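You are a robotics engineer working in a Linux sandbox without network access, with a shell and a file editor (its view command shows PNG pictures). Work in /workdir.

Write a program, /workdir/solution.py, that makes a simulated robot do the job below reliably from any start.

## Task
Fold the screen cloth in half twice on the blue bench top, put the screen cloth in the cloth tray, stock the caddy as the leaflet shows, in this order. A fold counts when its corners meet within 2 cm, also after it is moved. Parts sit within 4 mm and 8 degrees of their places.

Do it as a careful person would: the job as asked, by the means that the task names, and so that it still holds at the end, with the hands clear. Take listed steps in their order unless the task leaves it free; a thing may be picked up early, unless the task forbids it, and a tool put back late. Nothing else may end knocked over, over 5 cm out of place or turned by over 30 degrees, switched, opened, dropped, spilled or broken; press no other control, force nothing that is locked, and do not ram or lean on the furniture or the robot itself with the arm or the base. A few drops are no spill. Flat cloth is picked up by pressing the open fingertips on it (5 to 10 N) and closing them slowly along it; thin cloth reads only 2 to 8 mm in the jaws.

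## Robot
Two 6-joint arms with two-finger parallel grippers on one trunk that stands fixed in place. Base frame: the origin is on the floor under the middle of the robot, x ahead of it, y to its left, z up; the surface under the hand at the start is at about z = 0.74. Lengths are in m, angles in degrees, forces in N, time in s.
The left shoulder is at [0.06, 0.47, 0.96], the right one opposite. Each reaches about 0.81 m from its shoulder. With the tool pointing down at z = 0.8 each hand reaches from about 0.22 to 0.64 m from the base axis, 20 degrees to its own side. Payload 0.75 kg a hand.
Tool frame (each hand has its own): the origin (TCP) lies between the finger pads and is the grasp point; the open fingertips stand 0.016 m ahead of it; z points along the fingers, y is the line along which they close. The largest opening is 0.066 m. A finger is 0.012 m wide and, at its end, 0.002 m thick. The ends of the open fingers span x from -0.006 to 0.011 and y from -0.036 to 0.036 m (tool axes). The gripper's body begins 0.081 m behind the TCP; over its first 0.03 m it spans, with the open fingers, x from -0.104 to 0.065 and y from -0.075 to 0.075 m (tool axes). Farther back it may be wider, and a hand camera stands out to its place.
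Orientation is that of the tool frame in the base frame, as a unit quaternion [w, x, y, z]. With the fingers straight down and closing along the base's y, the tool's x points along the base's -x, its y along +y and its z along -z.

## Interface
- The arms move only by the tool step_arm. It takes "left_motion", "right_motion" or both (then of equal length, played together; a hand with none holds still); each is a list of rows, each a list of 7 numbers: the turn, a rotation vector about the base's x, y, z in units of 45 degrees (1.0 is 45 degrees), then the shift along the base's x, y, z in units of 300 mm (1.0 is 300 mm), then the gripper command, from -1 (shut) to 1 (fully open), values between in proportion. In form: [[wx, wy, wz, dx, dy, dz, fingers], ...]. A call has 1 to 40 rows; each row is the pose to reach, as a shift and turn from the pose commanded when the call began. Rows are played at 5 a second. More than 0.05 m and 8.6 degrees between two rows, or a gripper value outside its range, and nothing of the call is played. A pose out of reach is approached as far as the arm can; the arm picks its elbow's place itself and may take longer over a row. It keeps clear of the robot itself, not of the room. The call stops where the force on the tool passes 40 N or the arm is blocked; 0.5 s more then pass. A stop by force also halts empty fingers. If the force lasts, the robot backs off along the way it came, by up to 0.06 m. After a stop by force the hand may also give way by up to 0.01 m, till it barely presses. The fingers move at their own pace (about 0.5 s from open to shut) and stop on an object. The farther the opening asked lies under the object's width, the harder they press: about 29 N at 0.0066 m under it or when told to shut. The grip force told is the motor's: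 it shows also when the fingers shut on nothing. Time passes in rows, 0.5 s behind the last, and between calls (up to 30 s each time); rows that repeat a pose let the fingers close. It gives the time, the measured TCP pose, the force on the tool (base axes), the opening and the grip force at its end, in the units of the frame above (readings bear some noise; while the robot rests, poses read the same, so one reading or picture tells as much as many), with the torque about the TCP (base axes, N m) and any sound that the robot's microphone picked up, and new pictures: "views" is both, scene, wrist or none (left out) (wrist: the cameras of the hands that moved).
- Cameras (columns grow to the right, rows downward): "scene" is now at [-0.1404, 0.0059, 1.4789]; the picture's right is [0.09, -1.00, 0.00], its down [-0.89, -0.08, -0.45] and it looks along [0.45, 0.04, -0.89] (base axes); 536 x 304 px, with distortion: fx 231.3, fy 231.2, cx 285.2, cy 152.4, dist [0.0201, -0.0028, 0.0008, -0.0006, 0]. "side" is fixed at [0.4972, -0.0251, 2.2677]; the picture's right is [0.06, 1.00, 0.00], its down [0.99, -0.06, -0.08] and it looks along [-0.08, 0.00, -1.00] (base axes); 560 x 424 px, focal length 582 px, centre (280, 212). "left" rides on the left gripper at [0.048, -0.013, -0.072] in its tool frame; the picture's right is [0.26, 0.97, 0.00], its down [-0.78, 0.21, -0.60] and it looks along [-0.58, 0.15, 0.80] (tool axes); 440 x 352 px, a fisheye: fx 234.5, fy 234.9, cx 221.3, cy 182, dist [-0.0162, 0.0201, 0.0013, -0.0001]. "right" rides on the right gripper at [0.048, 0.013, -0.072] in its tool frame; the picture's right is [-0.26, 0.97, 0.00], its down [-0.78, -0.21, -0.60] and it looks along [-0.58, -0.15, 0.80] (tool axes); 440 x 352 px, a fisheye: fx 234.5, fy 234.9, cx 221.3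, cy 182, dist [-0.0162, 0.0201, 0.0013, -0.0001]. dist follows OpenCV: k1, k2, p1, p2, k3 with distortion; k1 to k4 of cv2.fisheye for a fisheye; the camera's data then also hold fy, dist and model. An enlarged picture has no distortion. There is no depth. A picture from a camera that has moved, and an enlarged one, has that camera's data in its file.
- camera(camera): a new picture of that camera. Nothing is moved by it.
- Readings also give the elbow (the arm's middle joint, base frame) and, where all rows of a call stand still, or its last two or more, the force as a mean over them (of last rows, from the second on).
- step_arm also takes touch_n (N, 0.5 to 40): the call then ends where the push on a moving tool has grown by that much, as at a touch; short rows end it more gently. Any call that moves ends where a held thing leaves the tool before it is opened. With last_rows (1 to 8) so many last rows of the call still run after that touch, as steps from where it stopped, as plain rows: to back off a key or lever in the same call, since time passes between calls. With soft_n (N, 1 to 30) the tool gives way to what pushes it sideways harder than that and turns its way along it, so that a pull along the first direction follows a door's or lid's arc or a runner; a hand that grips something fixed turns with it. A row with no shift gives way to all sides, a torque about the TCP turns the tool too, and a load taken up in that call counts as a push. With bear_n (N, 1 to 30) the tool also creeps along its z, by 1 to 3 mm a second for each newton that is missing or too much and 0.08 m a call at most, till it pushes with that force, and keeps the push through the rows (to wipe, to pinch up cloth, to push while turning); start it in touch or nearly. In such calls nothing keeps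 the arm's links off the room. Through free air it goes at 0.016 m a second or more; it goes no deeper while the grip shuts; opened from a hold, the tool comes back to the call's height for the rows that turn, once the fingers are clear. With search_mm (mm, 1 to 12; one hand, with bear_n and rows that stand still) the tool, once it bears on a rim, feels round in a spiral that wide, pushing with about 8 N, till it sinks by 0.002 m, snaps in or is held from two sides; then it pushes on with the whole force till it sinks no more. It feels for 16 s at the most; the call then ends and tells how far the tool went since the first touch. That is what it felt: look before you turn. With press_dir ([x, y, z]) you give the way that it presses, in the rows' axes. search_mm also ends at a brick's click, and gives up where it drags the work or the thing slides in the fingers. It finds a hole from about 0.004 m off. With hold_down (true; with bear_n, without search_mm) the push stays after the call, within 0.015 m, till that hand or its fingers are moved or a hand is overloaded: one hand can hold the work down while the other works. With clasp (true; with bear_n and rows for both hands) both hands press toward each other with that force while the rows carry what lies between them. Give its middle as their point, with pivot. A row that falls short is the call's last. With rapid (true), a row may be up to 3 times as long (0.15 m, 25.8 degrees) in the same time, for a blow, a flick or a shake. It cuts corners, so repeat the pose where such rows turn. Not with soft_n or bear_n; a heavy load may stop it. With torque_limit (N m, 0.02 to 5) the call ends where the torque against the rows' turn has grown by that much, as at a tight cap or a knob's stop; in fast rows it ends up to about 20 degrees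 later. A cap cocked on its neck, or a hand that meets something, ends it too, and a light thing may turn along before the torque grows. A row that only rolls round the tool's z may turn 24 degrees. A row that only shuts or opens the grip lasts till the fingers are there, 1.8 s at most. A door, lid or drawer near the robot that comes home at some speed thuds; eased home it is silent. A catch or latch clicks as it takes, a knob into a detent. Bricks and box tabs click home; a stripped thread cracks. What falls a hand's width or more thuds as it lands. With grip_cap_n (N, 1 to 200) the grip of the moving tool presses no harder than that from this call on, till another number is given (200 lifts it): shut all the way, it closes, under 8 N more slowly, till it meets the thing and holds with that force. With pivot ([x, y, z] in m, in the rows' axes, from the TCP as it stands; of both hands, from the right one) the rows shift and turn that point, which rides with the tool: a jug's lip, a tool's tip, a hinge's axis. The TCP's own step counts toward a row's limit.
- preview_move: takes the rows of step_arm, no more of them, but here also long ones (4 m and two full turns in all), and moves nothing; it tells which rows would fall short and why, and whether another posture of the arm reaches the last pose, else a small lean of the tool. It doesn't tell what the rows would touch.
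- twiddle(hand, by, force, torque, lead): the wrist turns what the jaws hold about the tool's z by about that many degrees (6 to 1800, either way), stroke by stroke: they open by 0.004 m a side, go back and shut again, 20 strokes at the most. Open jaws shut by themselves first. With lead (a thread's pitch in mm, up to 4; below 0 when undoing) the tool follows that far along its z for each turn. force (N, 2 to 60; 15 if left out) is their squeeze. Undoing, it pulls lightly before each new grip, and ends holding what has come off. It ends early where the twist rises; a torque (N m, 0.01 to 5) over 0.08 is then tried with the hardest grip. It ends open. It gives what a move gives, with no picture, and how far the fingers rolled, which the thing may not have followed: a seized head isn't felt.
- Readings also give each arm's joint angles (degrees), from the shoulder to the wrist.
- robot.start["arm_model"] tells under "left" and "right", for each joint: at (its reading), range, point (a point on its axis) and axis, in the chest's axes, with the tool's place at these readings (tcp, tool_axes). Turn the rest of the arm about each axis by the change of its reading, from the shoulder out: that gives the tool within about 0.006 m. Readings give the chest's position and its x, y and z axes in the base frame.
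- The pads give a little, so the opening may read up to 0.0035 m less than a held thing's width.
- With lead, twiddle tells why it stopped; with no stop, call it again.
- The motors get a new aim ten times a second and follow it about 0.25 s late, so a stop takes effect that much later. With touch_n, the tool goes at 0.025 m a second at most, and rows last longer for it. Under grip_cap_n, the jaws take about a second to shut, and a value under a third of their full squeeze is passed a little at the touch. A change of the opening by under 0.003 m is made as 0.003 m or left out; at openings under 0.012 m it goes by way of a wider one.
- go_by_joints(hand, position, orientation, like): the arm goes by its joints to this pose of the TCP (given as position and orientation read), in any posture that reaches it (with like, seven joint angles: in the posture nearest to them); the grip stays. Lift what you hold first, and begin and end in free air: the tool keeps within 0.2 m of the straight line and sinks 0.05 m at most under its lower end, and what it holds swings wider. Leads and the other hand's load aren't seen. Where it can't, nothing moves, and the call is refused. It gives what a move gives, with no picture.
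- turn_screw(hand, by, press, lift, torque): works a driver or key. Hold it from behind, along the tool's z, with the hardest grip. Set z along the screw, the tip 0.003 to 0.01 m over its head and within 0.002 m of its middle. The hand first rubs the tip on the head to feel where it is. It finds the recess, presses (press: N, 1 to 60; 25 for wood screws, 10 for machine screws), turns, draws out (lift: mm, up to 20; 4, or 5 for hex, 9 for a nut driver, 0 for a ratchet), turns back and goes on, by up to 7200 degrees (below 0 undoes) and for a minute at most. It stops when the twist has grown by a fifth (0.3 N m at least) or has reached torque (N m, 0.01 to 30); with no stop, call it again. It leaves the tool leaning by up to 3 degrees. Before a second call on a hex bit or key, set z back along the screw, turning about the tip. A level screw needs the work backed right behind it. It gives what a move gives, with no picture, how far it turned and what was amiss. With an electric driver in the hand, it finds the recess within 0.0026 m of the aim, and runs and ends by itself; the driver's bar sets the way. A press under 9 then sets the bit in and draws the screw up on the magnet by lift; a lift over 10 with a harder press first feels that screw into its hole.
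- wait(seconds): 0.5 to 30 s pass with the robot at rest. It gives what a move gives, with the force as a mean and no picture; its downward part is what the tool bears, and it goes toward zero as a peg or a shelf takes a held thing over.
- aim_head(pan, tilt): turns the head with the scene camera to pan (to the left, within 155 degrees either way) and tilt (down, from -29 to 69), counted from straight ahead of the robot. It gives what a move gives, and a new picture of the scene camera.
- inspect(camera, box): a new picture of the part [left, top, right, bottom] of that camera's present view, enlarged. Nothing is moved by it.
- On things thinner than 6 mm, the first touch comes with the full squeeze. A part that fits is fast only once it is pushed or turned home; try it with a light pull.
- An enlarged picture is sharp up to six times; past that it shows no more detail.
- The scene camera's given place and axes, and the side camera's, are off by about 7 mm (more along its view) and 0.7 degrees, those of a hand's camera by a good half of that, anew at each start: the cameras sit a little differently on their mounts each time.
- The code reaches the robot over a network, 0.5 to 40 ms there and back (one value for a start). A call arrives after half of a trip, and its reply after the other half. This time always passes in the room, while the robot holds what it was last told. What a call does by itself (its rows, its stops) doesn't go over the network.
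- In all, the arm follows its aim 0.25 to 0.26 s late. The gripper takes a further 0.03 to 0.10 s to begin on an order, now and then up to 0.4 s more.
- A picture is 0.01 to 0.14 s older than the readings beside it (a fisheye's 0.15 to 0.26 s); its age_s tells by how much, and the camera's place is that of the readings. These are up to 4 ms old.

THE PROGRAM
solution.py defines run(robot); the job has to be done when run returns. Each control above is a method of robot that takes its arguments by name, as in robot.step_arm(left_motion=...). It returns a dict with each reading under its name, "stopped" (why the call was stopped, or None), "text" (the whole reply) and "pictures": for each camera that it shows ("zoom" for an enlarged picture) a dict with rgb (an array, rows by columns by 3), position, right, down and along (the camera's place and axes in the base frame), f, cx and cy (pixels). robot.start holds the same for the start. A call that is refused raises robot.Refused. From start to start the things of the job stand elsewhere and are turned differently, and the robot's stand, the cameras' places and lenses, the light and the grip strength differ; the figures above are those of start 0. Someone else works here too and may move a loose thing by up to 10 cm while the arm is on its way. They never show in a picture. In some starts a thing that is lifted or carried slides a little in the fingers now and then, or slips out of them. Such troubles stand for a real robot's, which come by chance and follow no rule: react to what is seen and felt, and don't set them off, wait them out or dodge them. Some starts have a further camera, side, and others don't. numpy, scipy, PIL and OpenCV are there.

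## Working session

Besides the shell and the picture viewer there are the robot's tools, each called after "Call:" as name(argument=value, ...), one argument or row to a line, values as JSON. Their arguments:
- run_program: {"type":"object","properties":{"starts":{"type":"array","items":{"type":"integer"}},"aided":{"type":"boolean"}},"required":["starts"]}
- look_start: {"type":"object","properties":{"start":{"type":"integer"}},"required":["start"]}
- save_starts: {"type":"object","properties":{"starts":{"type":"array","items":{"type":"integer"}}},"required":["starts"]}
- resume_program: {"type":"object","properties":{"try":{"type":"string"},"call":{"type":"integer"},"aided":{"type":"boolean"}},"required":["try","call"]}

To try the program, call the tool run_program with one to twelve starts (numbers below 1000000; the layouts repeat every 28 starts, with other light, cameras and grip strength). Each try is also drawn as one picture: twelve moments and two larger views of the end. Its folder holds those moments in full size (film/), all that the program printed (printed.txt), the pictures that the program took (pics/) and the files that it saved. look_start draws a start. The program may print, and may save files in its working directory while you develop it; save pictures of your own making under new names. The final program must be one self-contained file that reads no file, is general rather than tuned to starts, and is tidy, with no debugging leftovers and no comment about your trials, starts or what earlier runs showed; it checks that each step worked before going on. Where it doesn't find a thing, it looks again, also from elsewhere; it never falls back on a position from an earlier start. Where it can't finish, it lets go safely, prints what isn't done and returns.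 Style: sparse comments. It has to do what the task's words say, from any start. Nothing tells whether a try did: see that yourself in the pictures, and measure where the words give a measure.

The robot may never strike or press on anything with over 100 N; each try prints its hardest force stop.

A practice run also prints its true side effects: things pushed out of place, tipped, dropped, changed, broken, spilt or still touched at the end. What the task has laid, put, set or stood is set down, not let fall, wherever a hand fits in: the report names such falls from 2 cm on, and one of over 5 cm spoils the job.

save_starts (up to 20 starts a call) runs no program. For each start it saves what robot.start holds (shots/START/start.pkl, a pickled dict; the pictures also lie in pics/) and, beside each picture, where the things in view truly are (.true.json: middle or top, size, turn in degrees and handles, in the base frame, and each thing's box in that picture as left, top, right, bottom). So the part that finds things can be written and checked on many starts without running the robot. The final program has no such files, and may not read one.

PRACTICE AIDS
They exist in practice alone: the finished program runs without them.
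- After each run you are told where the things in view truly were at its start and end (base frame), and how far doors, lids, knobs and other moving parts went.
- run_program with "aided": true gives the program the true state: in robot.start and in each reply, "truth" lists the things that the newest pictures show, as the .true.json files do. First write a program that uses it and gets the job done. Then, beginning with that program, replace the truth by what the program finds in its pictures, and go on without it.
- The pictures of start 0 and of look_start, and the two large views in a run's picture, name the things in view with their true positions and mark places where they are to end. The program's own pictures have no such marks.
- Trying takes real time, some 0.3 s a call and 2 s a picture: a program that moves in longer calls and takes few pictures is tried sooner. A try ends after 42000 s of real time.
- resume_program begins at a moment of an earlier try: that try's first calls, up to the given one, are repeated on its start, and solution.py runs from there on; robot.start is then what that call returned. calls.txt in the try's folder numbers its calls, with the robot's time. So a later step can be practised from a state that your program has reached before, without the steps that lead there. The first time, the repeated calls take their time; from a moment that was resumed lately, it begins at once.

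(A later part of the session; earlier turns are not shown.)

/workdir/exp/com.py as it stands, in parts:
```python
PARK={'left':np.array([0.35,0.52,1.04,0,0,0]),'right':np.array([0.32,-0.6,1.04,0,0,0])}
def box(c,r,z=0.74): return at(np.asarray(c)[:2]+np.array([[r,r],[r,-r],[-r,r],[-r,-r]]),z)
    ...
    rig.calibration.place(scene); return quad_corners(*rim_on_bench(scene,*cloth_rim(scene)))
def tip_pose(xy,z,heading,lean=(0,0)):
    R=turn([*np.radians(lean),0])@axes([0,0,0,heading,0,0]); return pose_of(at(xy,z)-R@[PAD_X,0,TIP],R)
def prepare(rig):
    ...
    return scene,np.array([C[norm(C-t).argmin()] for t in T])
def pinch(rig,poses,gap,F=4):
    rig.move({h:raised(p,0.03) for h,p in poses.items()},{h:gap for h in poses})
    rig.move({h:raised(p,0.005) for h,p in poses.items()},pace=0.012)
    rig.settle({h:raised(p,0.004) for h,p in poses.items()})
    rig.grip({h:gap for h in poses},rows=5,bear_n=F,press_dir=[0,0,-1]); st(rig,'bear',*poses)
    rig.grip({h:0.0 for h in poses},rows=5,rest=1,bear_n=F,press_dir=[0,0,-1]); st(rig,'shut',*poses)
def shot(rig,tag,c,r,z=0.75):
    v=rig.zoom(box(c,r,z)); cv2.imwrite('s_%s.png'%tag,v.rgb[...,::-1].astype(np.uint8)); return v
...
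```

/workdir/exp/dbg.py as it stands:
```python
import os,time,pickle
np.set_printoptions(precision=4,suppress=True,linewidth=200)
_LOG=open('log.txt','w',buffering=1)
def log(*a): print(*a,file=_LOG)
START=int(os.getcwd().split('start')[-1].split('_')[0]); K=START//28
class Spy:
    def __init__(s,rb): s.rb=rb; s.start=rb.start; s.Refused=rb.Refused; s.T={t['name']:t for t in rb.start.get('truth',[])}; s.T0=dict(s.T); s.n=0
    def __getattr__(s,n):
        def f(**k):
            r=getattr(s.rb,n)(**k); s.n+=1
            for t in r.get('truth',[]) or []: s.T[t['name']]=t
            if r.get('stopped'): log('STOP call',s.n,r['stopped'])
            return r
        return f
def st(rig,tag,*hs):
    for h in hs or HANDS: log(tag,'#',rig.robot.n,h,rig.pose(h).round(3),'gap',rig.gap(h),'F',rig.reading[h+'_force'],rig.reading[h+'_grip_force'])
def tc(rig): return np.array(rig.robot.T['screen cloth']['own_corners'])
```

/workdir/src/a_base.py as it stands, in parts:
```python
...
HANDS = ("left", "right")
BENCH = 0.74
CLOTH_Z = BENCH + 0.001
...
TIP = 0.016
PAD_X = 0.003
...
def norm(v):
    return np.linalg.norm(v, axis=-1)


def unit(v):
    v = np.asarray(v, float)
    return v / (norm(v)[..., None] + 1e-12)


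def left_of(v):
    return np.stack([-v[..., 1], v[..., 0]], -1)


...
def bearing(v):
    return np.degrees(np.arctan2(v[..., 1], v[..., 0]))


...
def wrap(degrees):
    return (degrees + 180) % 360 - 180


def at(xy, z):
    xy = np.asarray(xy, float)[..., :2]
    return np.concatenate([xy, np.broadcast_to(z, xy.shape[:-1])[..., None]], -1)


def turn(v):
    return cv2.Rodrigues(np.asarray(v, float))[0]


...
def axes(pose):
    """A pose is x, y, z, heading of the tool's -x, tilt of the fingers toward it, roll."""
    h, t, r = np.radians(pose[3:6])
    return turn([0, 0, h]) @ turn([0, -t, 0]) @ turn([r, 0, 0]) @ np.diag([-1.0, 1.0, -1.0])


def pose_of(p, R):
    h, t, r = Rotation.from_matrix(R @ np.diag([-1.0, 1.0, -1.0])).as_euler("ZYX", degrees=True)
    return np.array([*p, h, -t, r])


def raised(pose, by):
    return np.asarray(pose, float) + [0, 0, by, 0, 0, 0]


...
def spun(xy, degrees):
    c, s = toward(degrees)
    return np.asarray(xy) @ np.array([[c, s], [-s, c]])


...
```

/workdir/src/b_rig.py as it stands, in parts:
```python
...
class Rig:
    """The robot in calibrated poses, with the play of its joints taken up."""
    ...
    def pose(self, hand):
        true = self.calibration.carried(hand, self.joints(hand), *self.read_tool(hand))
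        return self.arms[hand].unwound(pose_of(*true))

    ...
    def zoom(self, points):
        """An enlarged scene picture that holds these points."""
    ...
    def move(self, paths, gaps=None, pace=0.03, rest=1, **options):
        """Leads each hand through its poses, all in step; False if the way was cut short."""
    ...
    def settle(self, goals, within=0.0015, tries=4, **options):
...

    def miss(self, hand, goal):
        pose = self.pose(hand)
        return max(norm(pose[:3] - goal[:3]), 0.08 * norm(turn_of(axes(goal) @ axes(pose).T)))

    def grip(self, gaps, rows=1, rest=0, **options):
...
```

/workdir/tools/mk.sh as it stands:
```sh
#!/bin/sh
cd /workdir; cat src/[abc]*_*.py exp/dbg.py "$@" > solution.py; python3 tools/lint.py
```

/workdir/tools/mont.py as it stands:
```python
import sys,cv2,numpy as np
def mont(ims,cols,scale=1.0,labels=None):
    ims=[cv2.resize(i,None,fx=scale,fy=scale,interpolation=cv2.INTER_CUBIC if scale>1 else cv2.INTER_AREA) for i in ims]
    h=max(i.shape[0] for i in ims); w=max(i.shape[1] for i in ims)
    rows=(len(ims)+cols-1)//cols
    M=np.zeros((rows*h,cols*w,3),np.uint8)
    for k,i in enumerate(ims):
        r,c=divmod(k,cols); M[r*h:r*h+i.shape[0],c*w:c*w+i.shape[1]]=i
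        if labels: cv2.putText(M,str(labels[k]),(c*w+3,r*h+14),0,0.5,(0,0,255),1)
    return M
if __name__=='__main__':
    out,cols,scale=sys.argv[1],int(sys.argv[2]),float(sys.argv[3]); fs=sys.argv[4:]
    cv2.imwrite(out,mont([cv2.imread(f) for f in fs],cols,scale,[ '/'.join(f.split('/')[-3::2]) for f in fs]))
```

```bash
cd /workdir && python3 - <<'EOF'
s=open('exp/com.py').read()
a=s.index('def pinch'); b=s.index('def shot')
s=s[:a]+'''def pinch(rig,poses,gap,F=5,rows=5):
    rig.move({h:raised(p,0.03) for h,p in poses.items()},{h:gap for h in poses})
    rig.move({h:raised(p,0.007) for h,p in poses.items()},pace=0.012)
    rig.settle({h:raised(p,0.006) for h,p in poses.items()})
    for h in poses:
        for i in range(4):
            z=rig.pose(h)[2]
            rig.grip({h:gap},rows=6,bear_n=F,press_dir=[0,0,-1]); st(rig,'bear',h)
            if rig.reading[h+'_force'][2]>7 and (i or 0)>=0: break
    rig.grip({h:0.0 for h in poses},rows=rows,rest=2); st(rig,'shut',*poses)
'''+s[b:]
s=s.replace('''def tip_pose(xy,z,heading,lean=(0,0)):
    R=turn([*np.radians(lean),0])@axes([0,0,0,heading,0,0]); return pose_of(at(xy,z)-R@[PAD_X,0,TIP],R)''','''def tip_pose(xy,z,heading,tilt=0,lean=(0,0)):
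    R=turn([*np.radians(lean),0])@axes([0,0,0,heading,tilt,0]); return pose_of(at(xy,z+0.005*abs(np.sin(np.radians(tilt))))-R@[PAD_X,0,TIP],R)''')
open('exp/com.py','w').write(s)
EOF
cat > exp/e7.py <<'EOF'
def errs(rig):
    T=tc(rig); return ' '.join('%s:%s'%(f'{i}{j}',((T[i]-T[j])*1000).round()) for i,j in((0,3),(1,2),(0,1),(3,2)))
def lay(rig,f,line,s,L=0.15,top=0.175):
    """f(xy,z) -> poses; ends with the fingertips at line, moving along s."""
    start=line-s*(L-0.005)
    rig.move(f(start-s*0.02,BENCH+top),pace=0.02,rest=4)
    P=[f(start+s*d,BENCH+z) for d,z in((0,L+0.005),(0.03,L-0.025),(L*0.55,L*0.5),(L-0.02,0.025),(L,0.012))]
    rig.move({h:[p[h] for p in P] for h in P[0]},pace=0.012)
def run(robot):
    t1,rot,mode,g2=[(0,0,'one',0.04),(12,0,'one',0.064),(25,0,'two',0.04),(0,-90,'two',0.04),(12,-90,'two',0.05),(25,-60,'one',0.05)][K]
    rig=Rig(Spy(robot)); t0=time.time(); gap=0.044
    scene,C=prepare(rig); D=(C-tc(rig)[:,:2]).mean(0)
    Lm,Rm=(C[0]+C[3])/2,(C[1]+C[2])/2; e=unit(Rm-Lm); s=left_of(e); mid=(Lm+Rm)/2; span=norm(Rm-Lm)-2*0.018
    def both(mid,z,e=e,span=span,tl=t1,flip=0): return {h:tip_pose(mid+e*sg*span/2,z,bearing(-e*sg)+flip,tl*(-1 if flip else 1)) for h,sg in(('left',-1),('right',1))}
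    P=both(mid,CLOTH_Z); rig.move({h:raised(p,0.13) for h,p in P.items()})
    pinch(rig,P,gap); shot(rig,'a',mid,0.18); log(tc(rig)-np.array(rig.robot.T0['screen cloth']['own_corners']))
    rig.move(both(mid,0.78),pace=0.012); st(rig,'lift')
    rig.move(both(mid,BENCH+0.175),pace=0.02); shot(rig,'b',mid,0.19,0.82); log(tc(rig))
    e2=spun(e,rot); s2=left_of(e2); c=np.array([0.41,0.03])
    if rot: rig.move({h:[both(c,BENCH+0.175,spun(e,a))[h] for a in np.linspace(0,rot,6)] for h in HANDS},pace=0.02)
    lay(rig,lambda m,z:both(m,z,e2),c+s2*0.075,s2); st(rig,'end')
    rig.grip({h:gap for h in HANDS},rows=3)
    rig.move({h:raised(rig.pose(h),0.14) for h in HANDS}); rig.move(PARK,pace=0.04)
    shot(rig,'c',c,0.17); log(tc(rig)); print(K,'fold1',errs(rig))
    T=tc(rig)[:,:2]+D; A,B=(T[0]+T[3])/2,(T[1]+T[2])/2; u=unit(B-A); v=left_of(u)
    if v@s2<0: v=-v
    mid=(A+B)/2+v*0.072
    if mode=='one':
        hd=bearing(v); hd=hd if abs(wrap(hd+45))<90 else hd+180
        f=lambda m,z:{'left':tip_pose(m,z,hd)}
    else:
        w=v if v@[1,-1]>0 and rot else (-v if rot else (-v if v[0]>0 else v))
        f=lambda m,z:both(m,z,w,0.11,17,180)
    P=f(mid,CLOTH_Z+0.002); rig.move({h:raised(p,0.13) for h,p in P.items()}); st(rig,'over',*P)
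    pinch(rig,P,g2); shot(rig,'d',mid,0.18); log(tc(rig))
    rig.move(f(mid,0.78),pace=0.012); st(rig,'lift',*P)
    rig.move(f(mid,BENCH+0.175),pace=0.02); shot(rig,'e',mid,0.19,0.82); log(tc(rig))
    if u@[1,1]<0: u=-u
    lay(rig,f,mid+u*0.075,u); st(rig,'end',*P)
    rig.grip({h:gap for h in P},rows=3)
    rig.move({h:raised(rig.pose(h),0.14) for h in P}); rig.move(PARK,pace=0.04)
    shot(rig,'f',mid,0.13); log(tc(rig)); print('fold2',errs(rig),round(time.time()-t0))
EOF
tools/mk.sh exp/com.py exp/e7.py
```

```text
(no output)
```

Call:
run_program(
  starts=[22,50,78,106,134,162],
  aided=true,
)

```text
start 22: the program ran to its end; ended at 80 s after 47 calls; force stops 0; side effects: none; picture: runs/012_start22/film.png
truly, at the start (base frame, m): screen cloth middle [0.412, 0.011, 0.741], its own corners [[0.261, 0.159, 0.741], [0.263, -0.139, 0.741], [0.562, -0.132, 0.742], [0.558, 0.157, 0.741]], 99% lying open; blue bench top top [0.585, -0.025, 0.74], turned -90.0 degrees; cloth tray inside top [0.435, 0.31, 0.744], turned -90.0 degrees; cleaning caddy middle [0.577, -0.285, 0.754], turned -97.0 degrees; solvent bottle middle [0.511, -0.472, 0.793], turned 170.0 degrees; screen spray middle [0.366, -0.189, 0.794], turned -3.0 degrees; finger cot tube middle [0.316, -0.332, 0.775], turned 171.0 degrees; air blower middle [0.382, -0.337, 0.794], turned 148.0 degrees; swab tube middle [0.463, -0.348, 0.783], turned 85.0 degrees; lens brush middle [0.312, -0.475, 0.78], turned 7.0 degrees; inspection torch middle [0.297, -0.263, 0.782], turned -175.0 degrees; sticker tub middle [0.367, -0.267, 0.769], turned 161.0 degrees; cloth tray middle [0.435, 0.31, 0.752], turned -90.0 degrees
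truly, at the end (base frame, m): screen cloth middle [0.426, 0.021, 0.742], its own corners [[0.36, 0.173, 0.743], [0.354, -0.126, 0.742], [0.358, -0.126, 0.741], [0.363, 0.167, 0.741]], 51% lying open; blue bench top top [0.585, -0.025, 0.74], turned -90.0 degrees; cloth tray inside top [0.435, 0.31, 0.744], turned -90.0 degrees; cleaning caddy middle [0.577, -0.285, 0.754], turned -97.0 degrees; solvent bottle middle [0.511, -0.472, 0.793], turned 170.0 degrees; screen spray middle [0.366, -0.189, 0.794], turned -3.0 degrees; finger cot tube middle [0.316, -0.332, 0.775], turned 171.0 degrees; air blower middle [0.382, -0.337, 0.794], turned 148.0 degrees; swab tube middle [0.463, -0.348, 0.783], turned 85.0 degrees; lens brush middle [0.312, -0.475, 0.78], turned 7.0 degrees; inspection torch middle [0.297, -0.263, 0.782], turned -175.0 degrees; sticker tub middle [0.367, -0.267, 0.769], turned 161.0 degrees; cloth tray middle [0.435, 0.31, 0.752], turned -90.0 degrees
0 fold1 03:[-3.  3.  2.] 12:[-5.  1.  0.] 01:[  1. 300.   2.] 32:[ -1. 298.   0.]
fold2 03:[-3.  6.  2.] 12:[-4.  0.  1.] 01:[  6. 299.   1.] 32:[  5. 293.   0.] 130

start 50: the program ran to its end; ended at 87 s after 47 calls; force stops 0; side effects: none; picture: runs/012_start50/film.png
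truly, at the start (base frame, m): screen cloth middle [0.412, 0.011, 0.741], its own corners [[0.261, 0.159, 0.741], [0.263, -0.139, 0.741], [0.562, -0.132, 0.742], [0.558, 0.157, 0.741]], 99% lying open; blue bench top top [0.585, -0.025, 0.74], turned -90.0 degrees; cloth tray inside top [0.435, 0.31, 0.744], turned -90.0 degrees; cleaning caddy middle [0.577, -0.285, 0.754], turned -97.0 degrees; solvent bottle middle [0.511, -0.472, 0.793], turned 170.0 degrees; screen spray middle [0.366, -0.189, 0.794], turned -3.0 degrees; finger cot tube middle [0.316, -0.332, 0.775], turned 171.0 degrees; air blower middle [0.382, -0.337, 0.794], turned 148.0 degrees; swab tube middle [0.463, -0.348, 0.783], turned 85.0 degrees; lens brush middle [0.312, -0.475, 0.78], turned 7.0 degrees; inspection torch middle [0.297, -0.263, 0.782], turned -175.0 degrees; sticker tub middle [0.367, -0.267, 0.769], turned 161.0 degrees; cloth tray middle [0.435, 0.31, 0.752], turned -90.0 degrees; leaflet middle [0.811, -0.232, 0.873], turned -87.0 degrees
truly, at the end (base frame, m): screen cloth middle [0.437, 0.036, 0.757], its own corners [[0.373, 0.014, 0.742], [0.381, -0.023, 0.741], [0.458, -0.046, 0.741], [0.455, 0.072, 0.741]], 22% lying open; blue bench top top [0.585, -0.025, 0.74], turned -90.0 degrees; cloth tray inside top [0.435, 0.31, 0.744], turned -90.0 degrees; cleaning caddy middle [0.577, -0.285, 0.754], turned -97.0 degrees; solvent bottle middle [0.511, -0.472, 0.793], turned 170.0 degrees; screen spray middle [0.366, -0.189, 0.794], turned -3.0 degrees; finger cot tube middle [0.316, -0.332, 0.775], turned 171.0 degrees; air blower middle [0.382, -0.337, 0.794], turned 148.0 degrees; swab tube middle [0.463, -0.348, 0.783], turned 85.0 degrees; lens brush middle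 [0.312, -0.475, 0.78], turned 7.0 degrees; inspection torch middle [0.297, -0.263, 0.782], turned -175.0 degrees; sticker tub middle [0.367, -0.267, 0.769], turned 161.0 degrees; cloth tray middle [0.435, 0.31, 0.752], turned -90.0 degrees
1 fold1 03:[-1.  7.  2.] 12:[-37.   4.   0.] 01:[ -2. 294.   2.] 32:[-38. 291.   0.]
fold2 03:[-82. -58.   1.] 12:[-77.  23.   0.] 01:[-8. 37.  1.] 32:[ -3. 118.   0.] 180

start 78: the program ran to its end; ended at 106 s after 47 calls; force stops 0; side effects: none; picture: runs/012_start78/film.png
truly, at the start (base frame, m): screen cloth middle [0.412, 0.011, 0.741], its own corners [[0.261, 0.159, 0.741], [0.263, -0.139, 0.741], [0.562, -0.132, 0.742], [0.558, 0.157, 0.741]], 99% lying open; blue bench top top [0.585, -0.025, 0.74], turned -90.0 degrees; cloth tray inside top [0.435, 0.31, 0.744], turned -90.0 degrees; cleaning caddy middle [0.577, -0.285, 0.754], turned -97.0 degrees; solvent bottle middle [0.511, -0.472, 0.793], turned 170.0 degrees; screen spray middle [0.366, -0.189, 0.794], turned -3.0 degrees; finger cot tube middle [0.316, -0.332, 0.775], turned 171.0 degrees; air blower middle [0.382, -0.337, 0.794], turned 148.0 degrees; swab tube middle [0.463, -0.348, 0.783], turned 85.0 degrees; lens brush middle [0.312, -0.475, 0.78], turned 7.0 degrees; inspection torch middle [0.297, -0.263, 0.782], turned -175.0 degrees; sticker tub middle [0.367, -0.267, 0.769], turned 161.0 degrees; cloth tray middle [0.435, 0.31, 0.752], turned -90.0 degrees
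truly, at the end (base frame, m): screen cloth middle [0.451, 0.066, 0.75], its own corners [[0.379, 0.109, 0.741], [0.407, -0.009, 0.742], [0.391, -0.085, 0.741], [0.43, 0.171, 0.742]], 31% lying open; blue bench top top [0.585, -0.025, 0.74], turned -90.0 degrees; cloth tray inside top [0.435, 0.31, 0.744], turned -90.0 degrees; cleaning caddy middle [0.577, -0.285, 0.754], turned -97.0 degrees; solvent bottle middle [0.511, -0.472, 0.793], turned 170.0 degrees; screen spray middle [0.366, -0.189, 0.794], turned -3.0 degrees; finger cot tube middle [0.316, -0.332, 0.775], turned 171.0 degrees; air blower middle [0.382, -0.337, 0.794], turned 148.0 degrees; swab tube middle [0.463, -0.348, 0.783], turned 85.0 degrees; lens brush middle [0.312, -0.475, 0.78], turned 7.0 degrees; inspection torch middle [0.297, -0.263, 0.782], turned -175.0 degrees; sticker tub middle [0.367, -0.267, 0.769], turned 161.0 degrees; cloth tray middle [0.435, 0.31, 0.752], turned -90.0 degrees
2 fold1 03:[-6.  3.  1.] 12:[-7.  3.  2.] 01:[  1. 297.  -1.] 32:[  0. 297.   0.]
fold2 03:[-51. -62.  -1.] 12:[16. 76.  1.] 01:[-28. 118.  -1.] 32:[ 39. 256.   1.] 251

start 106: the program ran to its end; ended at 112 s after 54 calls; force stops 0; side effects: none; picture: runs/012_start106/film.png
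truly, at the start (base frame, m): screen cloth middle [0.412, 0.011, 0.741], its own corners [[0.261, 0.159, 0.741], [0.263, -0.139, 0.741], [0.562, -0.132, 0.742], [0.558, 0.157, 0.741]], 99% lying open; blue bench top top [0.585, -0.025, 0.74], turned -90.0 degrees; cloth tray inside top [0.435, 0.31, 0.744], turned -90.0 degrees; cleaning caddy middle [0.577, -0.285, 0.754], turned -97.0 degrees; solvent bottle middle [0.511, -0.472, 0.793], turned 170.0 degrees; screen spray middle [0.366, -0.189, 0.794], turned -3.0 degrees; finger cot tube middle [0.316, -0.332, 0.775], turned 171.0 degrees; air blower middle [0.382, -0.336, 0.794], turned 148.0 degrees; swab tube middle [0.463, -0.348, 0.783], turned 85.0 degrees; lens brush middle [0.313, -0.475, 0.78], turned 7.0 degrees; inspection torch middle [0.297, -0.263, 0.782], turned -175.0 degrees; sticker tub middle [0.367, -0.267, 0.769], turned 161.0 degrees; cloth tray middle [0.435, 0.31, 0.752], turned -90.0 degrees
truly, at the end (base frame, m): screen cloth middle [0.471, 0.058, 0.754], its own corners [[0.553, 0.052, 0.741], [0.332, 0.071, 0.741], [0.552, 0.003, 0.742], [0.532, 0.005, 0.744]], 36% lying open; blue bench top top [0.585, -0.025, 0.74], turned -90.0 degrees; cloth tray inside top [0.435, 0.31, 0.744], turned -90.0 degrees; cleaning caddy middle [0.577, -0.285, 0.754], turned -97.0 degrees; solvent bottle middle [0.511, -0.472, 0.793], turned 170.0 degrees; screen spray middle [0.366, -0.189, 0.794], turned -3.0 degrees; finger cot tube middle [0.316, -0.332, 0.775], turned 171.0 degrees; air blower middle [0.382, -0.336, 0.794], turned 148.0 degrees; swab tube middle [0.463, -0.348, 0.783], turned 85.0 degrees; lens brush middle [0.313, -0.475, 0.78], turned 7.0 degrees; inspection torch middle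 [0.297, -0.263, 0.782], turned -175.0 degrees; sticker tub middle [0.367, -0.267, 0.769], turned 161.0 degrees; cloth tray middle [0.435, 0.31, 0.752], turned -90.0 degrees
3 fold1 03:[35. -1.  0.] 12:[-220.   78.   -1.] 01:[226.  24.   2.] 32:[-29. 103.   1.]
fold2 03:[21. 47. -3.] 12:[-220.   68.   -1.] 01:[221. -19.   0.] 32:[-20.   2.   2.] 292

start 134: the program ran to its end; ended at 124 s after 54 calls; force stops 1, the hardest at 40 N; side effects: none; picture: runs/012_start134/film.png
truly, at the start (base frame, m): screen cloth middle [0.412, 0.011, 0.741], its own corners [[0.261, 0.159, 0.741], [0.263, -0.139, 0.741], [0.562, -0.132, 0.742], [0.558, 0.157, 0.741]], 99% lying open; blue bench top top [0.585, -0.025, 0.74], turned -90.0 degrees; cloth tray inside top [0.435, 0.31, 0.744], turned -90.0 degrees; cleaning caddy middle [0.577, -0.285, 0.754], turned -97.0 degrees; solvent bottle middle [0.511, -0.472, 0.793], turned 170.0 degrees; screen spray middle [0.366, -0.189, 0.794], turned -3.0 degrees; finger cot tube middle [0.316, -0.332, 0.775], turned 171.0 degrees; air blower middle [0.382, -0.336, 0.794], turned 148.0 degrees; swab tube middle [0.463, -0.348, 0.783], turned 85.0 degrees; lens brush middle [0.313, -0.475, 0.78], turned 7.0 degrees; inspection torch middle [0.297, -0.263, 0.782], turned -175.0 degrees; sticker tub middle [0.367, -0.267, 0.769], turned 161.0 degrees; cloth tray middle [0.435, 0.31, 0.752], turned -90.0 degrees
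truly, at the end (base frame, m): screen cloth middle [0.429, -0.019, 0.765], its own corners [[0.385, 0.055, 0.741], [0.425, -0.138, 0.741], [0.488, -0.122, 0.741], [0.447, 0.019, 0.744]], 27% lying open; blue bench top top [0.585, -0.025, 0.74], turned -90.0 degrees; cloth tray inside top [0.435, 0.31, 0.744], turned -90.0 degrees; cleaning caddy middle [0.577, -0.285, 0.754], turned -97.0 degrees; solvent bottle middle [0.511, -0.472, 0.793], turned 170.0 degrees; screen spray middle [0.366, -0.189, 0.794], turned -3.0 degrees; finger cot tube middle [0.316, -0.332, 0.775], turned 171.0 degrees; air blower middle [0.382, -0.336, 0.794], turned 148.0 degrees; swab tube middle [0.463, -0.348, 0.783], turned 85.0 degrees; lens brush middle [0.313, -0.475, 0.78], turned 7.0 degrees; inspection torch middle [0.297, -0.263, 0.782], turned -175.0 degrees; sticker tub middle [0.367, -0.267, 0.769], turned 161.0 degrees; cloth tray middle [0.435, 0.31, 0.752], turned -90.0 degrees
4 fold1 03:[-284.   -1.    0.] 12:[-288.   -5.   -1.] 01:[ -1. 299.   0.] 32:[ -5. 295.  -1.]
fold2 03:[-62.  36.  -3.] 12:[-63. -16.   0.] 01:[-40. 193.   0.] 32:[-41. 141.   3.] 207

start 162: the program ran to its end; ended at 90 s after 48 calls; force stops 1, the hardest at 40 N; side effects: none; picture: runs/012_start162/film.png
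truly, at the start (base frame, m): screen cloth middle [0.412, 0.011, 0.741], its own corners [[0.261, 0.159, 0.741], [0.263, -0.139, 0.741], [0.562, -0.132, 0.742], [0.558, 0.157, 0.741]], 99% lying open; blue bench top top [0.585, -0.025, 0.74], turned -90.0 degrees; cloth tray inside top [0.435, 0.31, 0.744], turned -90.0 degrees; cleaning caddy middle [0.577, -0.285, 0.754], turned -97.0 degrees; solvent bottle middle [0.511, -0.472, 0.793], turned 170.0 degrees; screen spray middle [0.366, -0.189, 0.794], turned -3.0 degrees; finger cot tube middle [0.316, -0.332, 0.775], turned 171.0 degrees; air blower middle [0.382, -0.337, 0.794], turned 148.0 degrees; swab tube middle [0.463, -0.348, 0.783], turned 85.0 degrees; lens brush middle [0.312, -0.475, 0.78], turned 7.0 degrees; inspection torch middle [0.297, -0.263, 0.782], turned -175.0 degrees; sticker tub middle [0.367, -0.267, 0.769], turned 161.0 degrees; cloth tray middle [0.435, 0.31, 0.752], turned -90.0 degrees
truly, at the end (base frame, m): screen cloth middle [0.478, 0.095, 0.761], its own corners [[0.495, 0.103, 0.741], [0.355, 0.025, 0.741], [0.595, 0.095, 0.742], [0.507, 0.117, 0.741]], 29% lying open; blue bench top top [0.585, -0.025, 0.74], turned -90.0 degrees; cloth tray inside top [0.435, 0.31, 0.744], turned -90.0 degrees; cleaning caddy middle [0.577, -0.285, 0.754], turned -97.0 degrees; solvent bottle middle [0.511, -0.472, 0.793], turned 170.0 degrees; screen spray middle [0.366, -0.189, 0.794], turned -4.0 degrees; finger cot tube middle [0.316, -0.332, 0.775], turned 171.0 degrees; air blower middle [0.382, -0.337, 0.794], turned 148.0 degrees; swab tube middle [0.463, -0.348, 0.783], turned 85.0 degrees; lens brush middle [0.312, -0.475, 0.78], turned 7.0 degrees; inspection torch middle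 [0.297, -0.263, 0.782], turned -175.0 degrees; sticker tub middle [0.367, -0.267, 0.769], turned 161.0 degrees; cloth tray middle [0.435, 0.31, 0.752], turned -90.0 degrees
5 fold1 03:[35. -7.  0.] 12:[-235.   51.   -1.] 01:[228.  79.   0.] 32:[-42. 137.  -1.]
fold2 03:[-12. -14.   0.] 12:[-240.  -70.   -1.] 01:[140.  78.   0.] 32:[-88.  22.  -1.] 180
```

```bash
cd /workdir && for s in 22 50 78 106 134 162; do echo $s; grep -E "bear|shut|lift|STOP|over" runs/012_start$s/log.txt | sed 's/  */ /g' | cut -c1-120; done; python3 tools/mont.py v/a.png 4 0.85 runs/012_start{22,50,78,106}/s_{b,c,e,f}.png
```

```text
22
bear # 15 left [ 0.412 0.135 0.759 -88.995 0.491 0.531] gap 0.0442 F [-9.5, 9.8, 7.5] 0.7
bear # 16 right [ 0.414 -0.115 0.762 91.171 0.162 -0.149] gap 0.0442 F [-6.1, -5.8, 9.7] 0.9
shut # 17 left [ 0.412 0.133 0.758 -89.081 0.981 0.69 ] gap 0.0022 F [-8.7, 7.3, 7.5] 28.0
shut # 17 right [ 0.416 -0.114 0.762 90.848 0.807 -0.479] gap 0.0025 F [-5.7, -3.0, 8.1] 22.3
lift # 19 left [ 0.404 0.143 0.777 -89.164 -1.468 -1.399] gap 0.0022 F [-1.3, -0.3, -6.7] 28.1
lift # 19 right [ 0.409 -0.116 0.79 91.205 -0.949 0.851] gap 0.0025 F [-2.5, -1.3, -5.8] 21.9
over # 28 left [0.432 0.033 0.885 0.393 0.6 1.557] gap 0.0442 F [-16.5, 18.9, -2.0] 0.0
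bear # 35 left [ 0.438 0.024 0.765 -0.222 1.388 -1.543] gap 0.0403 F [5.3, -5.7, 2.4] 0.0
bear # 36 left [ 0.439 0.022 0.76 -0.208 1.85 -2.232] gap 0.0406 F [-8.5, 10.0, 12.8] 1.0
shut # 37 left [ 0.442 0.023 0.759 -0.19 2.537 -2.344] gap 0.0 F [10.6, -11.1, 12.9] 20.9
lift # 39 left [ 0.423 0.036 0.764 0.153 -2.514 2.116] gap 0.0 F [9.7, -11.3, -6.0] 20.6
50
bear # 17 left [ 0.414 0.137 0.764 -89.191 13.115 1.34 ] gap 0.044 F [0.0, -0.3, 4.0] 0.0
bear # 18 left [ 0.415 0.136 0.761 -89.39 13.361 1.603] gap 0.0444 F [-1.8, 2.9, 10.9] 1.3
bear # 19 right [ 0.418 -0.115 0.762 90.808 12.786 -1.357] gap 0.0444 F [-8.0, -8.3, 13.8] 0.9
shut # 20 left [ 0.414 0.134 0.76 -89.382 13.44 1.522] gap 0.0024 F [-5.5, 4.7, 7.6] 18.3
shut # 20 right [ 0.418 -0.112 0.762 91.104 13.432 -1.723] gap 0.0022 F [-7.2, -4.1, 10.3] 22.9
lift # 22 left [ 0.404 0.138 0.781 -89.13 11.764 -1.415] gap 0.0022 F [-1.2, -6.5, -7.7] 17.6
lift # 22 right [ 0.403 -0.121 0.778 90.487 10.851 1.948] gap 0.0022 F [-1.0, 7.5, -6.4] 23.1
over # 31 left [0.438 0.037 0.885 4.055 0.245 1.662] gap 0.0442 F [-18.7, 20.9, -3.0] 0.0
bear # 36 left [ 0.44 0.031 0.759 3.769 0.058 -0.061] gap 0.0642 F [-12.7, 15.3, 11.4] 0.0
shut # 37 left [ 0.442 0.028 0.76 4.117 0.731 -0.654] gap 0.0108 F [-1.2, 0.7, 9.5] 20.9
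lift # 39 left [ 0.434 0.039 0.776 4.033 -1.593 1.945] gap 0.009 F [0.5, -2.2, -6.6] 16.7
78
bear # 14 left [ 0.412 0.144 0.763 -89.106 26.355 1.328] gap 0.0442 F [-10.2, 8.5, 14.0] 1.0
bear # 15 right [ 0.418 -0.116 0.762 91.389 25.904 -1.099] gap 0.0442 F [-8.6, -6.9, 10.6] 0.9
shut # 16 left [ 0.414 0.143 0.762 -89.059 26.515 1.816] gap 0.0021 F [-4.5, 2.7, 10.6] 30.5
shut # 16 right [ 0.42 -0.115 0.762 91.116 26.238 -1.703] gap 0.0024 F [-2.6, -2.5, 10.6] 12.3
lift # 18 left [ 0.397 0.151 0.778 -88.538 23.772 -1.597] gap 0.002 F [8.4, -8.9, -8.2] 30.0
lift # 18 right [ 0.402 -0.122 0.776 90.603 23.63 2.581] gap 0.0024 F [9.8, 11.1, -7.4] 11.8
over # 27 left [ 0.444 0.083 0.873 0.705 -16.801 1.654] gap 0.044 F [-13.5, 11.5, 1.2] 0.0
over # 27 right [ 0.371 0.024 0.885 180.11 -14.591 0.859] gap 0.0442 F [-9.3, -16.5, -0.6] 0.1
bear # 34 left [ 0.449 0.075 0.76 0.396 -16.579 -0.26 ] gap 0.04 F [15.7, -13.4, 10.8] 0.0
bear # 35 right [ 0.376 0.035 0.765 179.846 -17.231 -1.258] gap 0.0403 F [-6.8, -11.4, 5.0] 0.1
bear # 36 right [ 0.378 0.037 0.762 179.782 -17.811 -1.619] gap 0.0396 F [-8.7, -15.2, 8.5] 0.0
shut # 37 left [ 0.448 0.075 0.76 0.225 -16.465 -0.634] gap 0.0021 F [-17.8, 15.8, 8.7] 18.4
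shut # 37 right [ 0.38 0.038 0.762 179.464 -18.031 -2.134] gap 0.0022 F [-4.3, -8.7, 7.0] 21.1
lift # 39 left [ 0.448 0.075 0.76 0.226 -16.594 -0.635] gap 0.0021 F [-17.1, 15.5, 8.1] 18.1
lift # 39 right [ 0.38 0.037 0.762 179.661 -17.923 -1.639] gap 0.0022 F [11.7, 17.7, 2.9] 20.9
STOP call 43 stopped in row 31 (right hand): the held thing left the tool; the commanded pose is now the measured one
106
bear # 15 left [ 0.411 0.135 0.758 -89.417 0.448 0.73 ] gap 0.0445 F [-1.1, 0.4, 13.0] 1.0
bear # 16 right [ 0.419 -0.109 0.76 91.131 1.51 -1.485] gap 0.0439 F [-4.0, -3.4, 5.2] 0.0
bear # 17 right [ 0.419 -0.108 0.757 91.218 1.67 -1.65 ] gap 0.0446 F [-5.9, -5.6, 12.4] 1.6
shut # 18 left [ 0.41 0.134 0.758 -89.096 0.857 0.481] gap 0.0079 F [-5.6, 3.4, 14.0] 3.8
shut # 18 right [ 0.419 -0.107 0.756 90.899 1.76 -1.885] gap 0.0 F [-7.1, -6.1, 9.4] 2.6
lift # 20 left [ 0.406 0.142 0.775 -89.338 -1.669 -1.206] gap 0.0023 F [-2.1, 1.1, -8.1] 19.3
lift # 20 right [ 0.406 -0.122 0.77 91.237 -2.041 2.256] gap 0.0 F [0.8, 0.6, -6.4] 2.7
over # 31 left [ 0.48 0.066 0.903 -111.123 -5.939 -0.529] gap 0.0445 F [0.2, 11.8, -1.7] 0.1
over # 31 right [ 0.369 -0.055 0.904 -17.264 -6.231 -0.212] gap 0.0439 F [-21.6, -16.3, -0.3] 0.1
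bear # 40 left [ 0.501 0.054 0.762 122.201 -18.415 -0.785] gap 0.0398 F [3.5, -2.1, 3.7] 0.1
bear # 41 left [ 0.502 0.053 0.759 122.106 -18.98 -0.981] gap 0.0398 F [-7.3, 6.7, 11.4] 0.1
bear # 42 right [ 0.516 -0.082 0.755 -57.015 -17.298 -0.123] gap 0.0391 F [7.7, 3.5, 7.0] 0.1
bear # 43 right [ 0.516 -0.082 0.755 -56.784 -17.405 0.375] gap 0.0389 F [17.3, 10.5, 9.0] 0.0
shut # 44 left [ 0.502 0.051 0.759 122.179 -19.357 -0.508] gap 0.0076 F [-2.9, 2.0, 9.2] 2.5
shut # 44 right [ 0.517 -0.083 0.755 -57.058 -17.504 0.277] gap 0.0 F [10.4, 4.2, 10.4] 16.5
lift # 46 left [ 0.5 0.053 0.76 122.252 -18.329 -0.458] gap 0.0074 F [4.2, -3.1, 6.1] 3.0
lift # 46 right [ 0.517 -0.083 0.755 -57.058 -17.504 0.277] gap 0.0 F [8.6, 4.2, 10.7] 16.4
134
bear # 17 left [ 0.412 0.138 0.76 -88.638 12.635 0.942] gap 0.0439 F [-7.8, 6.7, 6.6] 0.1
bear # 18 left [ 0.413 0.137 0.759 -88.927 12.973 1.295] gap 0.0443 F [-3.6, 4.9, 9.0] 0.9
bear # 19 right [ 0.422 -0.112 0.767 91.507 13.647 -1.834] gap 0.0439 F [-0.7, -1.3, 3.7] 0.0
bear # 20 right [ 0.423 -0.111 0.759 91.638 14.127 -2.19 ] gap 0.0445 F [-4.9, -4.4, 12.2] 0.9
shut # 21 left [ 0.413 0.135 0.759 -89.084 13.053 1.229] gap 0.0 F [-3.6, 4.2, 8.4] 6.6
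shut # 21 right [ 0.424 -0.11 0.758 90.971 14.543 -2.03 ] gap 0.0 F [-6.4, -4.4, 11.5] 12.0
lift # 23 left [ 0.403 0.149 0.775 -88.243 9.952 -2.13 ] gap 0.0 F [-1.3, 1.4, -8.2] 5.9
lift # 23 right [ 0.409 -0.124 0.774 91.566 10.283 1.484] gap 0.0 F [8.3, 7.0, -7.4] 12.0
over # 33 left [ 0.435 0.012 0.883 -179.249 -14.918 -1.015] gap 0.0439 F [-14.2, 21.9, -1.2] 0.1
over # 33 right [ 0.454 -0.087 0.857 0.561 -16.925 -0.8 ] gap 0.0439 F [-9.2, -9.8, 1.0] 0.0
bear # 40 left [ 0.433 0.003 0.762 -179.593 -17.528 0.558] gap 0.0497 F [-15.8, 16.0, 5.9] 0.1
bear # 41 left [ 0.434 0.002 0.758 -179.691 -17.776 0.661] gap 0.05 F [-14.5, 14.2, 8.2] 0.1
bear # 42 right [ 0.463 -0.083 0.759 -0.43 -16.332 -0.136] gap 0.05 F [18.2, 8.4, 3.7] 0.1
bear # 43 right [ 0.463 -0.084 0.757 -0.622 -16.105 0.184] gap 0.05 F [21.3, 11.4, 9.1] 0.6
shut # 44 left [ 0.433 -0.003 0.758 -180.905 -18.231 1.049] gap 0.0023 F [-8.9, 4.6, 6.3] 16.5
shut # 44 right [ 0.463 -0.08 0.758 1.634 -15.96 1.426] gap 0.0025 F [3.1, -6.0, 6.9] 8.0
lift # 46 left [ 0.433 -0.002 0.758 -181.162 -18.23 0.892] gap 0.0023 F [2.6, -12.6, 2.7] 16.1
lift # 46 right [ 0.463 -0.08 0.758 1.634 -15.96 1.426] gap 0.0025 F [1.8, -4.6, 6.8] 8.4
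STOP call 50 stopped in row 26 (left hand): the force on the tool passed its limit at 40 N (the readings are from after 
162
STOP call 14 stopped in row 3 (right hand): the force on the tool passed its limit at 40 N (the readings are from after 
bear # 15 left [ 0.409 0.141 0.762 -89.545 26.205 0.976] gap 0.0443 F [-4.6, 5.2, 13.8] 1.4
bear # 16 right [ 0.419 -0.112 0.781 90.26 27.525 -1.672] gap 0.0441 F [-4.3, -1.9, 11.5] 0.0
shut # 17 left [ 0.409 0.14 0.761 -89.803 25.85 1.034] gap 0.0023 F [-10.7, 5.8, 11.5] 29.2
shut # 17 right [ 0.419 -0.112 0.78 89.945 27.376 -1.761] gap 0.0 F [-1.4, -2.3, 11.2] 25.9
lift # 19 left [ 0.406 0.149 0.788 -89.09 24.496 -0.193] gap 0.0021 F [8.5, -6.7, -8.2] 29.0
lift # 19 right [ 0.409 -0.123 0.789 91.335 24.536 0.399] gap 0.0 F [9.8, 7.3, -8.3] 25.8
over # 29 left [ 0.494 0.072 0.874 -40.061 0.054 0.46 ] gap 0.0441 F [2.9, -2.1, 4.9] 0.2
bear # 36 left [ 0.506 0.058 0.771 -40.674 1.659 0.083] gap 0.0502 F [2.7, -2.2, 4.9] 0.0
bear # 37 left [ 0.504 0.06 0.759 -40.465 1.554 0.04 ] gap 0.0502 F [14.5, -13.0, 10.2] 0.0
shut # 38 left [ 0.507 0.061 0.76 -40.466 2.062 -0.02 ] gap 0.0036 F [18.3, -14.6, 8.9] 33.4
lift # 40 left [ 0.507 0.061 0.76 -40.466 2.063 -0.02 ] gap 0.0036 F [15.8, -15.3, 9.5] 33.1
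```

View /workdir/v/a.png

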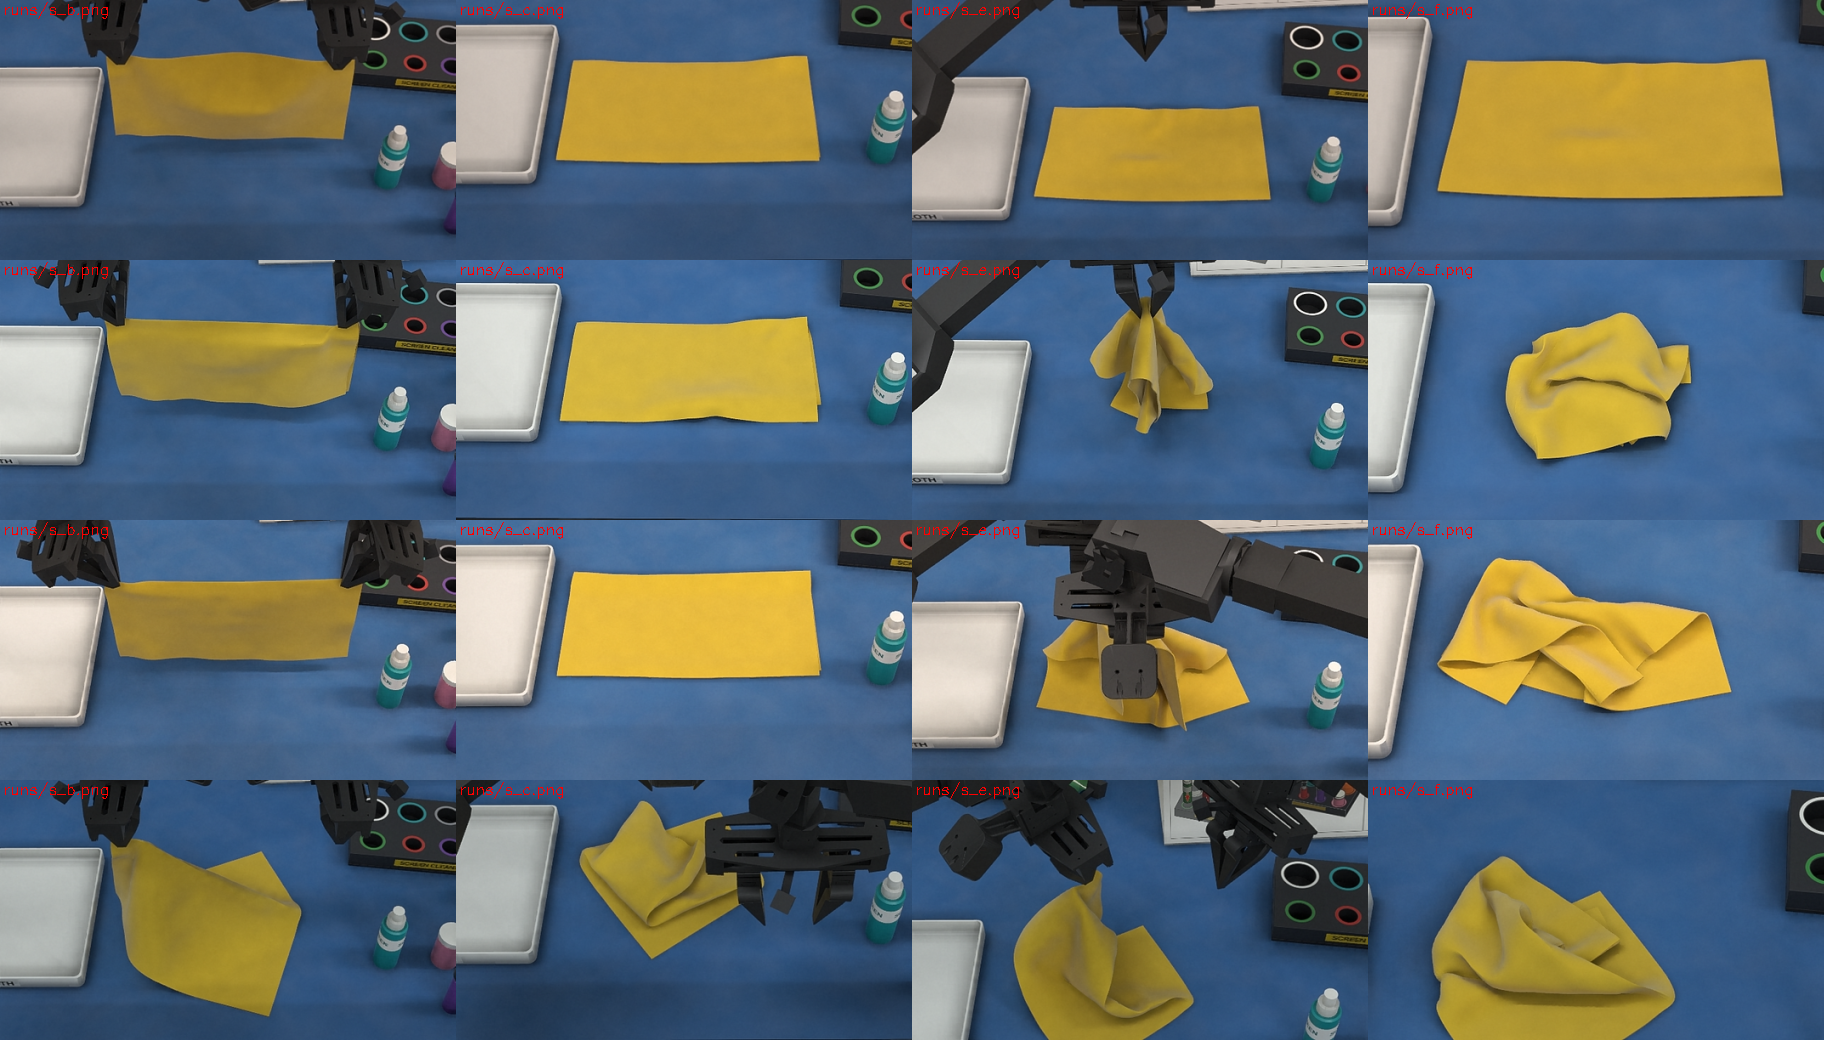

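```bash
cd /workdir
python3 - <<'EOF'
s=open('src/b_rig.py').read()
s=s.replace('''    def miss(self, hand, goal):''','''    def press(self, goals, depth=0.005, stride=0.003):
        """Lowers the hands till they bear on what lies under them, keeping them level."""
        lost = dict.fromkeys(goals, 0.0)
        for _ in range(16):
            before, aims = {h: self.pose(h) for h in goals}, {}
            for hand, goal in goals.items():
                if lost[hand] < depth or abs(before[hand][5] - goal[5]) > 0.35:
                    step = stride if lost[hand] < depth else 0.0003
                    aims[hand] = np.r_[goal[:2], before[hand][2] - step, goal[3:]]
            if not aims or not self.move(aims, pace=0.012):
                break
            for hand, aim in aims.items():
                short = self.pose(hand)[2] - aim[2]
                lost[hand] = lost[hand] + short if self.reading[hand + "_force"][2] > 4 or short > 0.002 else 0.0
                log('   press',hand,(self.pose(hand)-goals[hand]).round(4),round(lost[hand],4),self.reading[hand+'_force'],self.reading[hand+'_ft_torque'])
        return min(lost.values()) >= depth

    def miss(self, hand, goal):''')
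open('src/b_rig.py','w').write(s)
s=open('exp/com.py').read()
a=s.index('def pinch'); b=s.index('def shot')
s=s[:a]+'''def pinch(rig,poses,gap,depth=0.005,rows=5,**opt):
    rig.move({h:raised(p,0.03) for h,p in poses.items()},{h:gap for h in poses})
    rig.move({h:raised(p,0.016) for h,p in poses.items()},pace=0.012)
    rig.move({h:raised(p,0.007) for h,p in poses.items()},pace=0.012)
    rig.press(poses,depth); st(rig,'bear',*poses)
    rig.grip({h:0.0 for h in poses},rows=rows,rest=2,**opt); st(rig,'shut',*poses)
'''+s[b:]
open('exp/com.py','w').write(s)
EOF
cat > exp/e8.py <<'EOF'
def run(robot):
    rng=np.random.default_rng(START)
    rig=Rig(Spy(robot)); t0=time.time()
    scene,C=prepare(rig); D=(C-tc(rig)[:,:2]).mean(0)
    for it in range(7):
        gap=rng.choice([0.04,0.05,0.06]); depth=rng.choice([0.003,0.006]); rows,cap=[(1,200),(6,200),(1,20),(1,7),(6,20)][rng.integers(5)]; tl=rng.choice([0,15,25])
        C=tc(rig)[:,:2]+D
        Lm,Rm=(C[0]+C[3])/2,(C[1]+C[2])/2; e=unit(Rm-Lm); s=left_of(e); mid=(Lm+Rm)/2; span=norm(Rm-Lm)-2*0.018
        def both(z): return {h:tip_pose(mid+e*sg*span/2,z,bearing(-e*sg),tl if h=='left' else 0) for h,sg in(('left',-1),('right',1))}
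        P=both(CLOTH_Z)
        if it==0: rig.move({h:raised(p,0.13) for h,p in P.items()})
        T=tc(rig); pinch(rig,P,gap,depth,rows,grip_cap_n=cap); r1=dict(rig.reading); E={h:rig.pose(h)-P[h] for h in HANDS}
        rig.zoom(box(mid,0.19)); T1=tc(rig); mv=((T1-T)[:,:2]@s*1000).round()
        rig.move(both(0.785),pace=0.012,rest=3); r2=dict(rig.reading)
        for h,m in(('left',mv[[0,3]]),('right',mv[[1,2]])):
            log('R',h,'gap',gap,'d',depth,'rows',rows,'cap',cap,'tl',tl if h=='left' else 0,'dx %.0f z %.1f roll %.1f'%(E[h][:2]@s*1000,E[h][2]*1000,E[h][5]),'Fz',r1[h+'_force'][2],'g',r1[h+'_finger_gap'],r2[h+'_finger_gap'],'f',r1[h+'_grip_force'],r2[h+'_grip_force'],'mv',m)
        rig.move(both(CLOTH_Z+0.004),pace=0.012); rig.press(P,0.002)
        rig.grip({h:gap+0.004 for h in HANDS},rows=3,rest=1,grip_cap_n=200)
        rig.move(both(0.79),pace=0.012); rig.zoom(box(mid,0.19))
    print(time.time()-t0)
EOF
tools/mk.sh exp/com.py exp/e8.py
```

```text
(no output)
```

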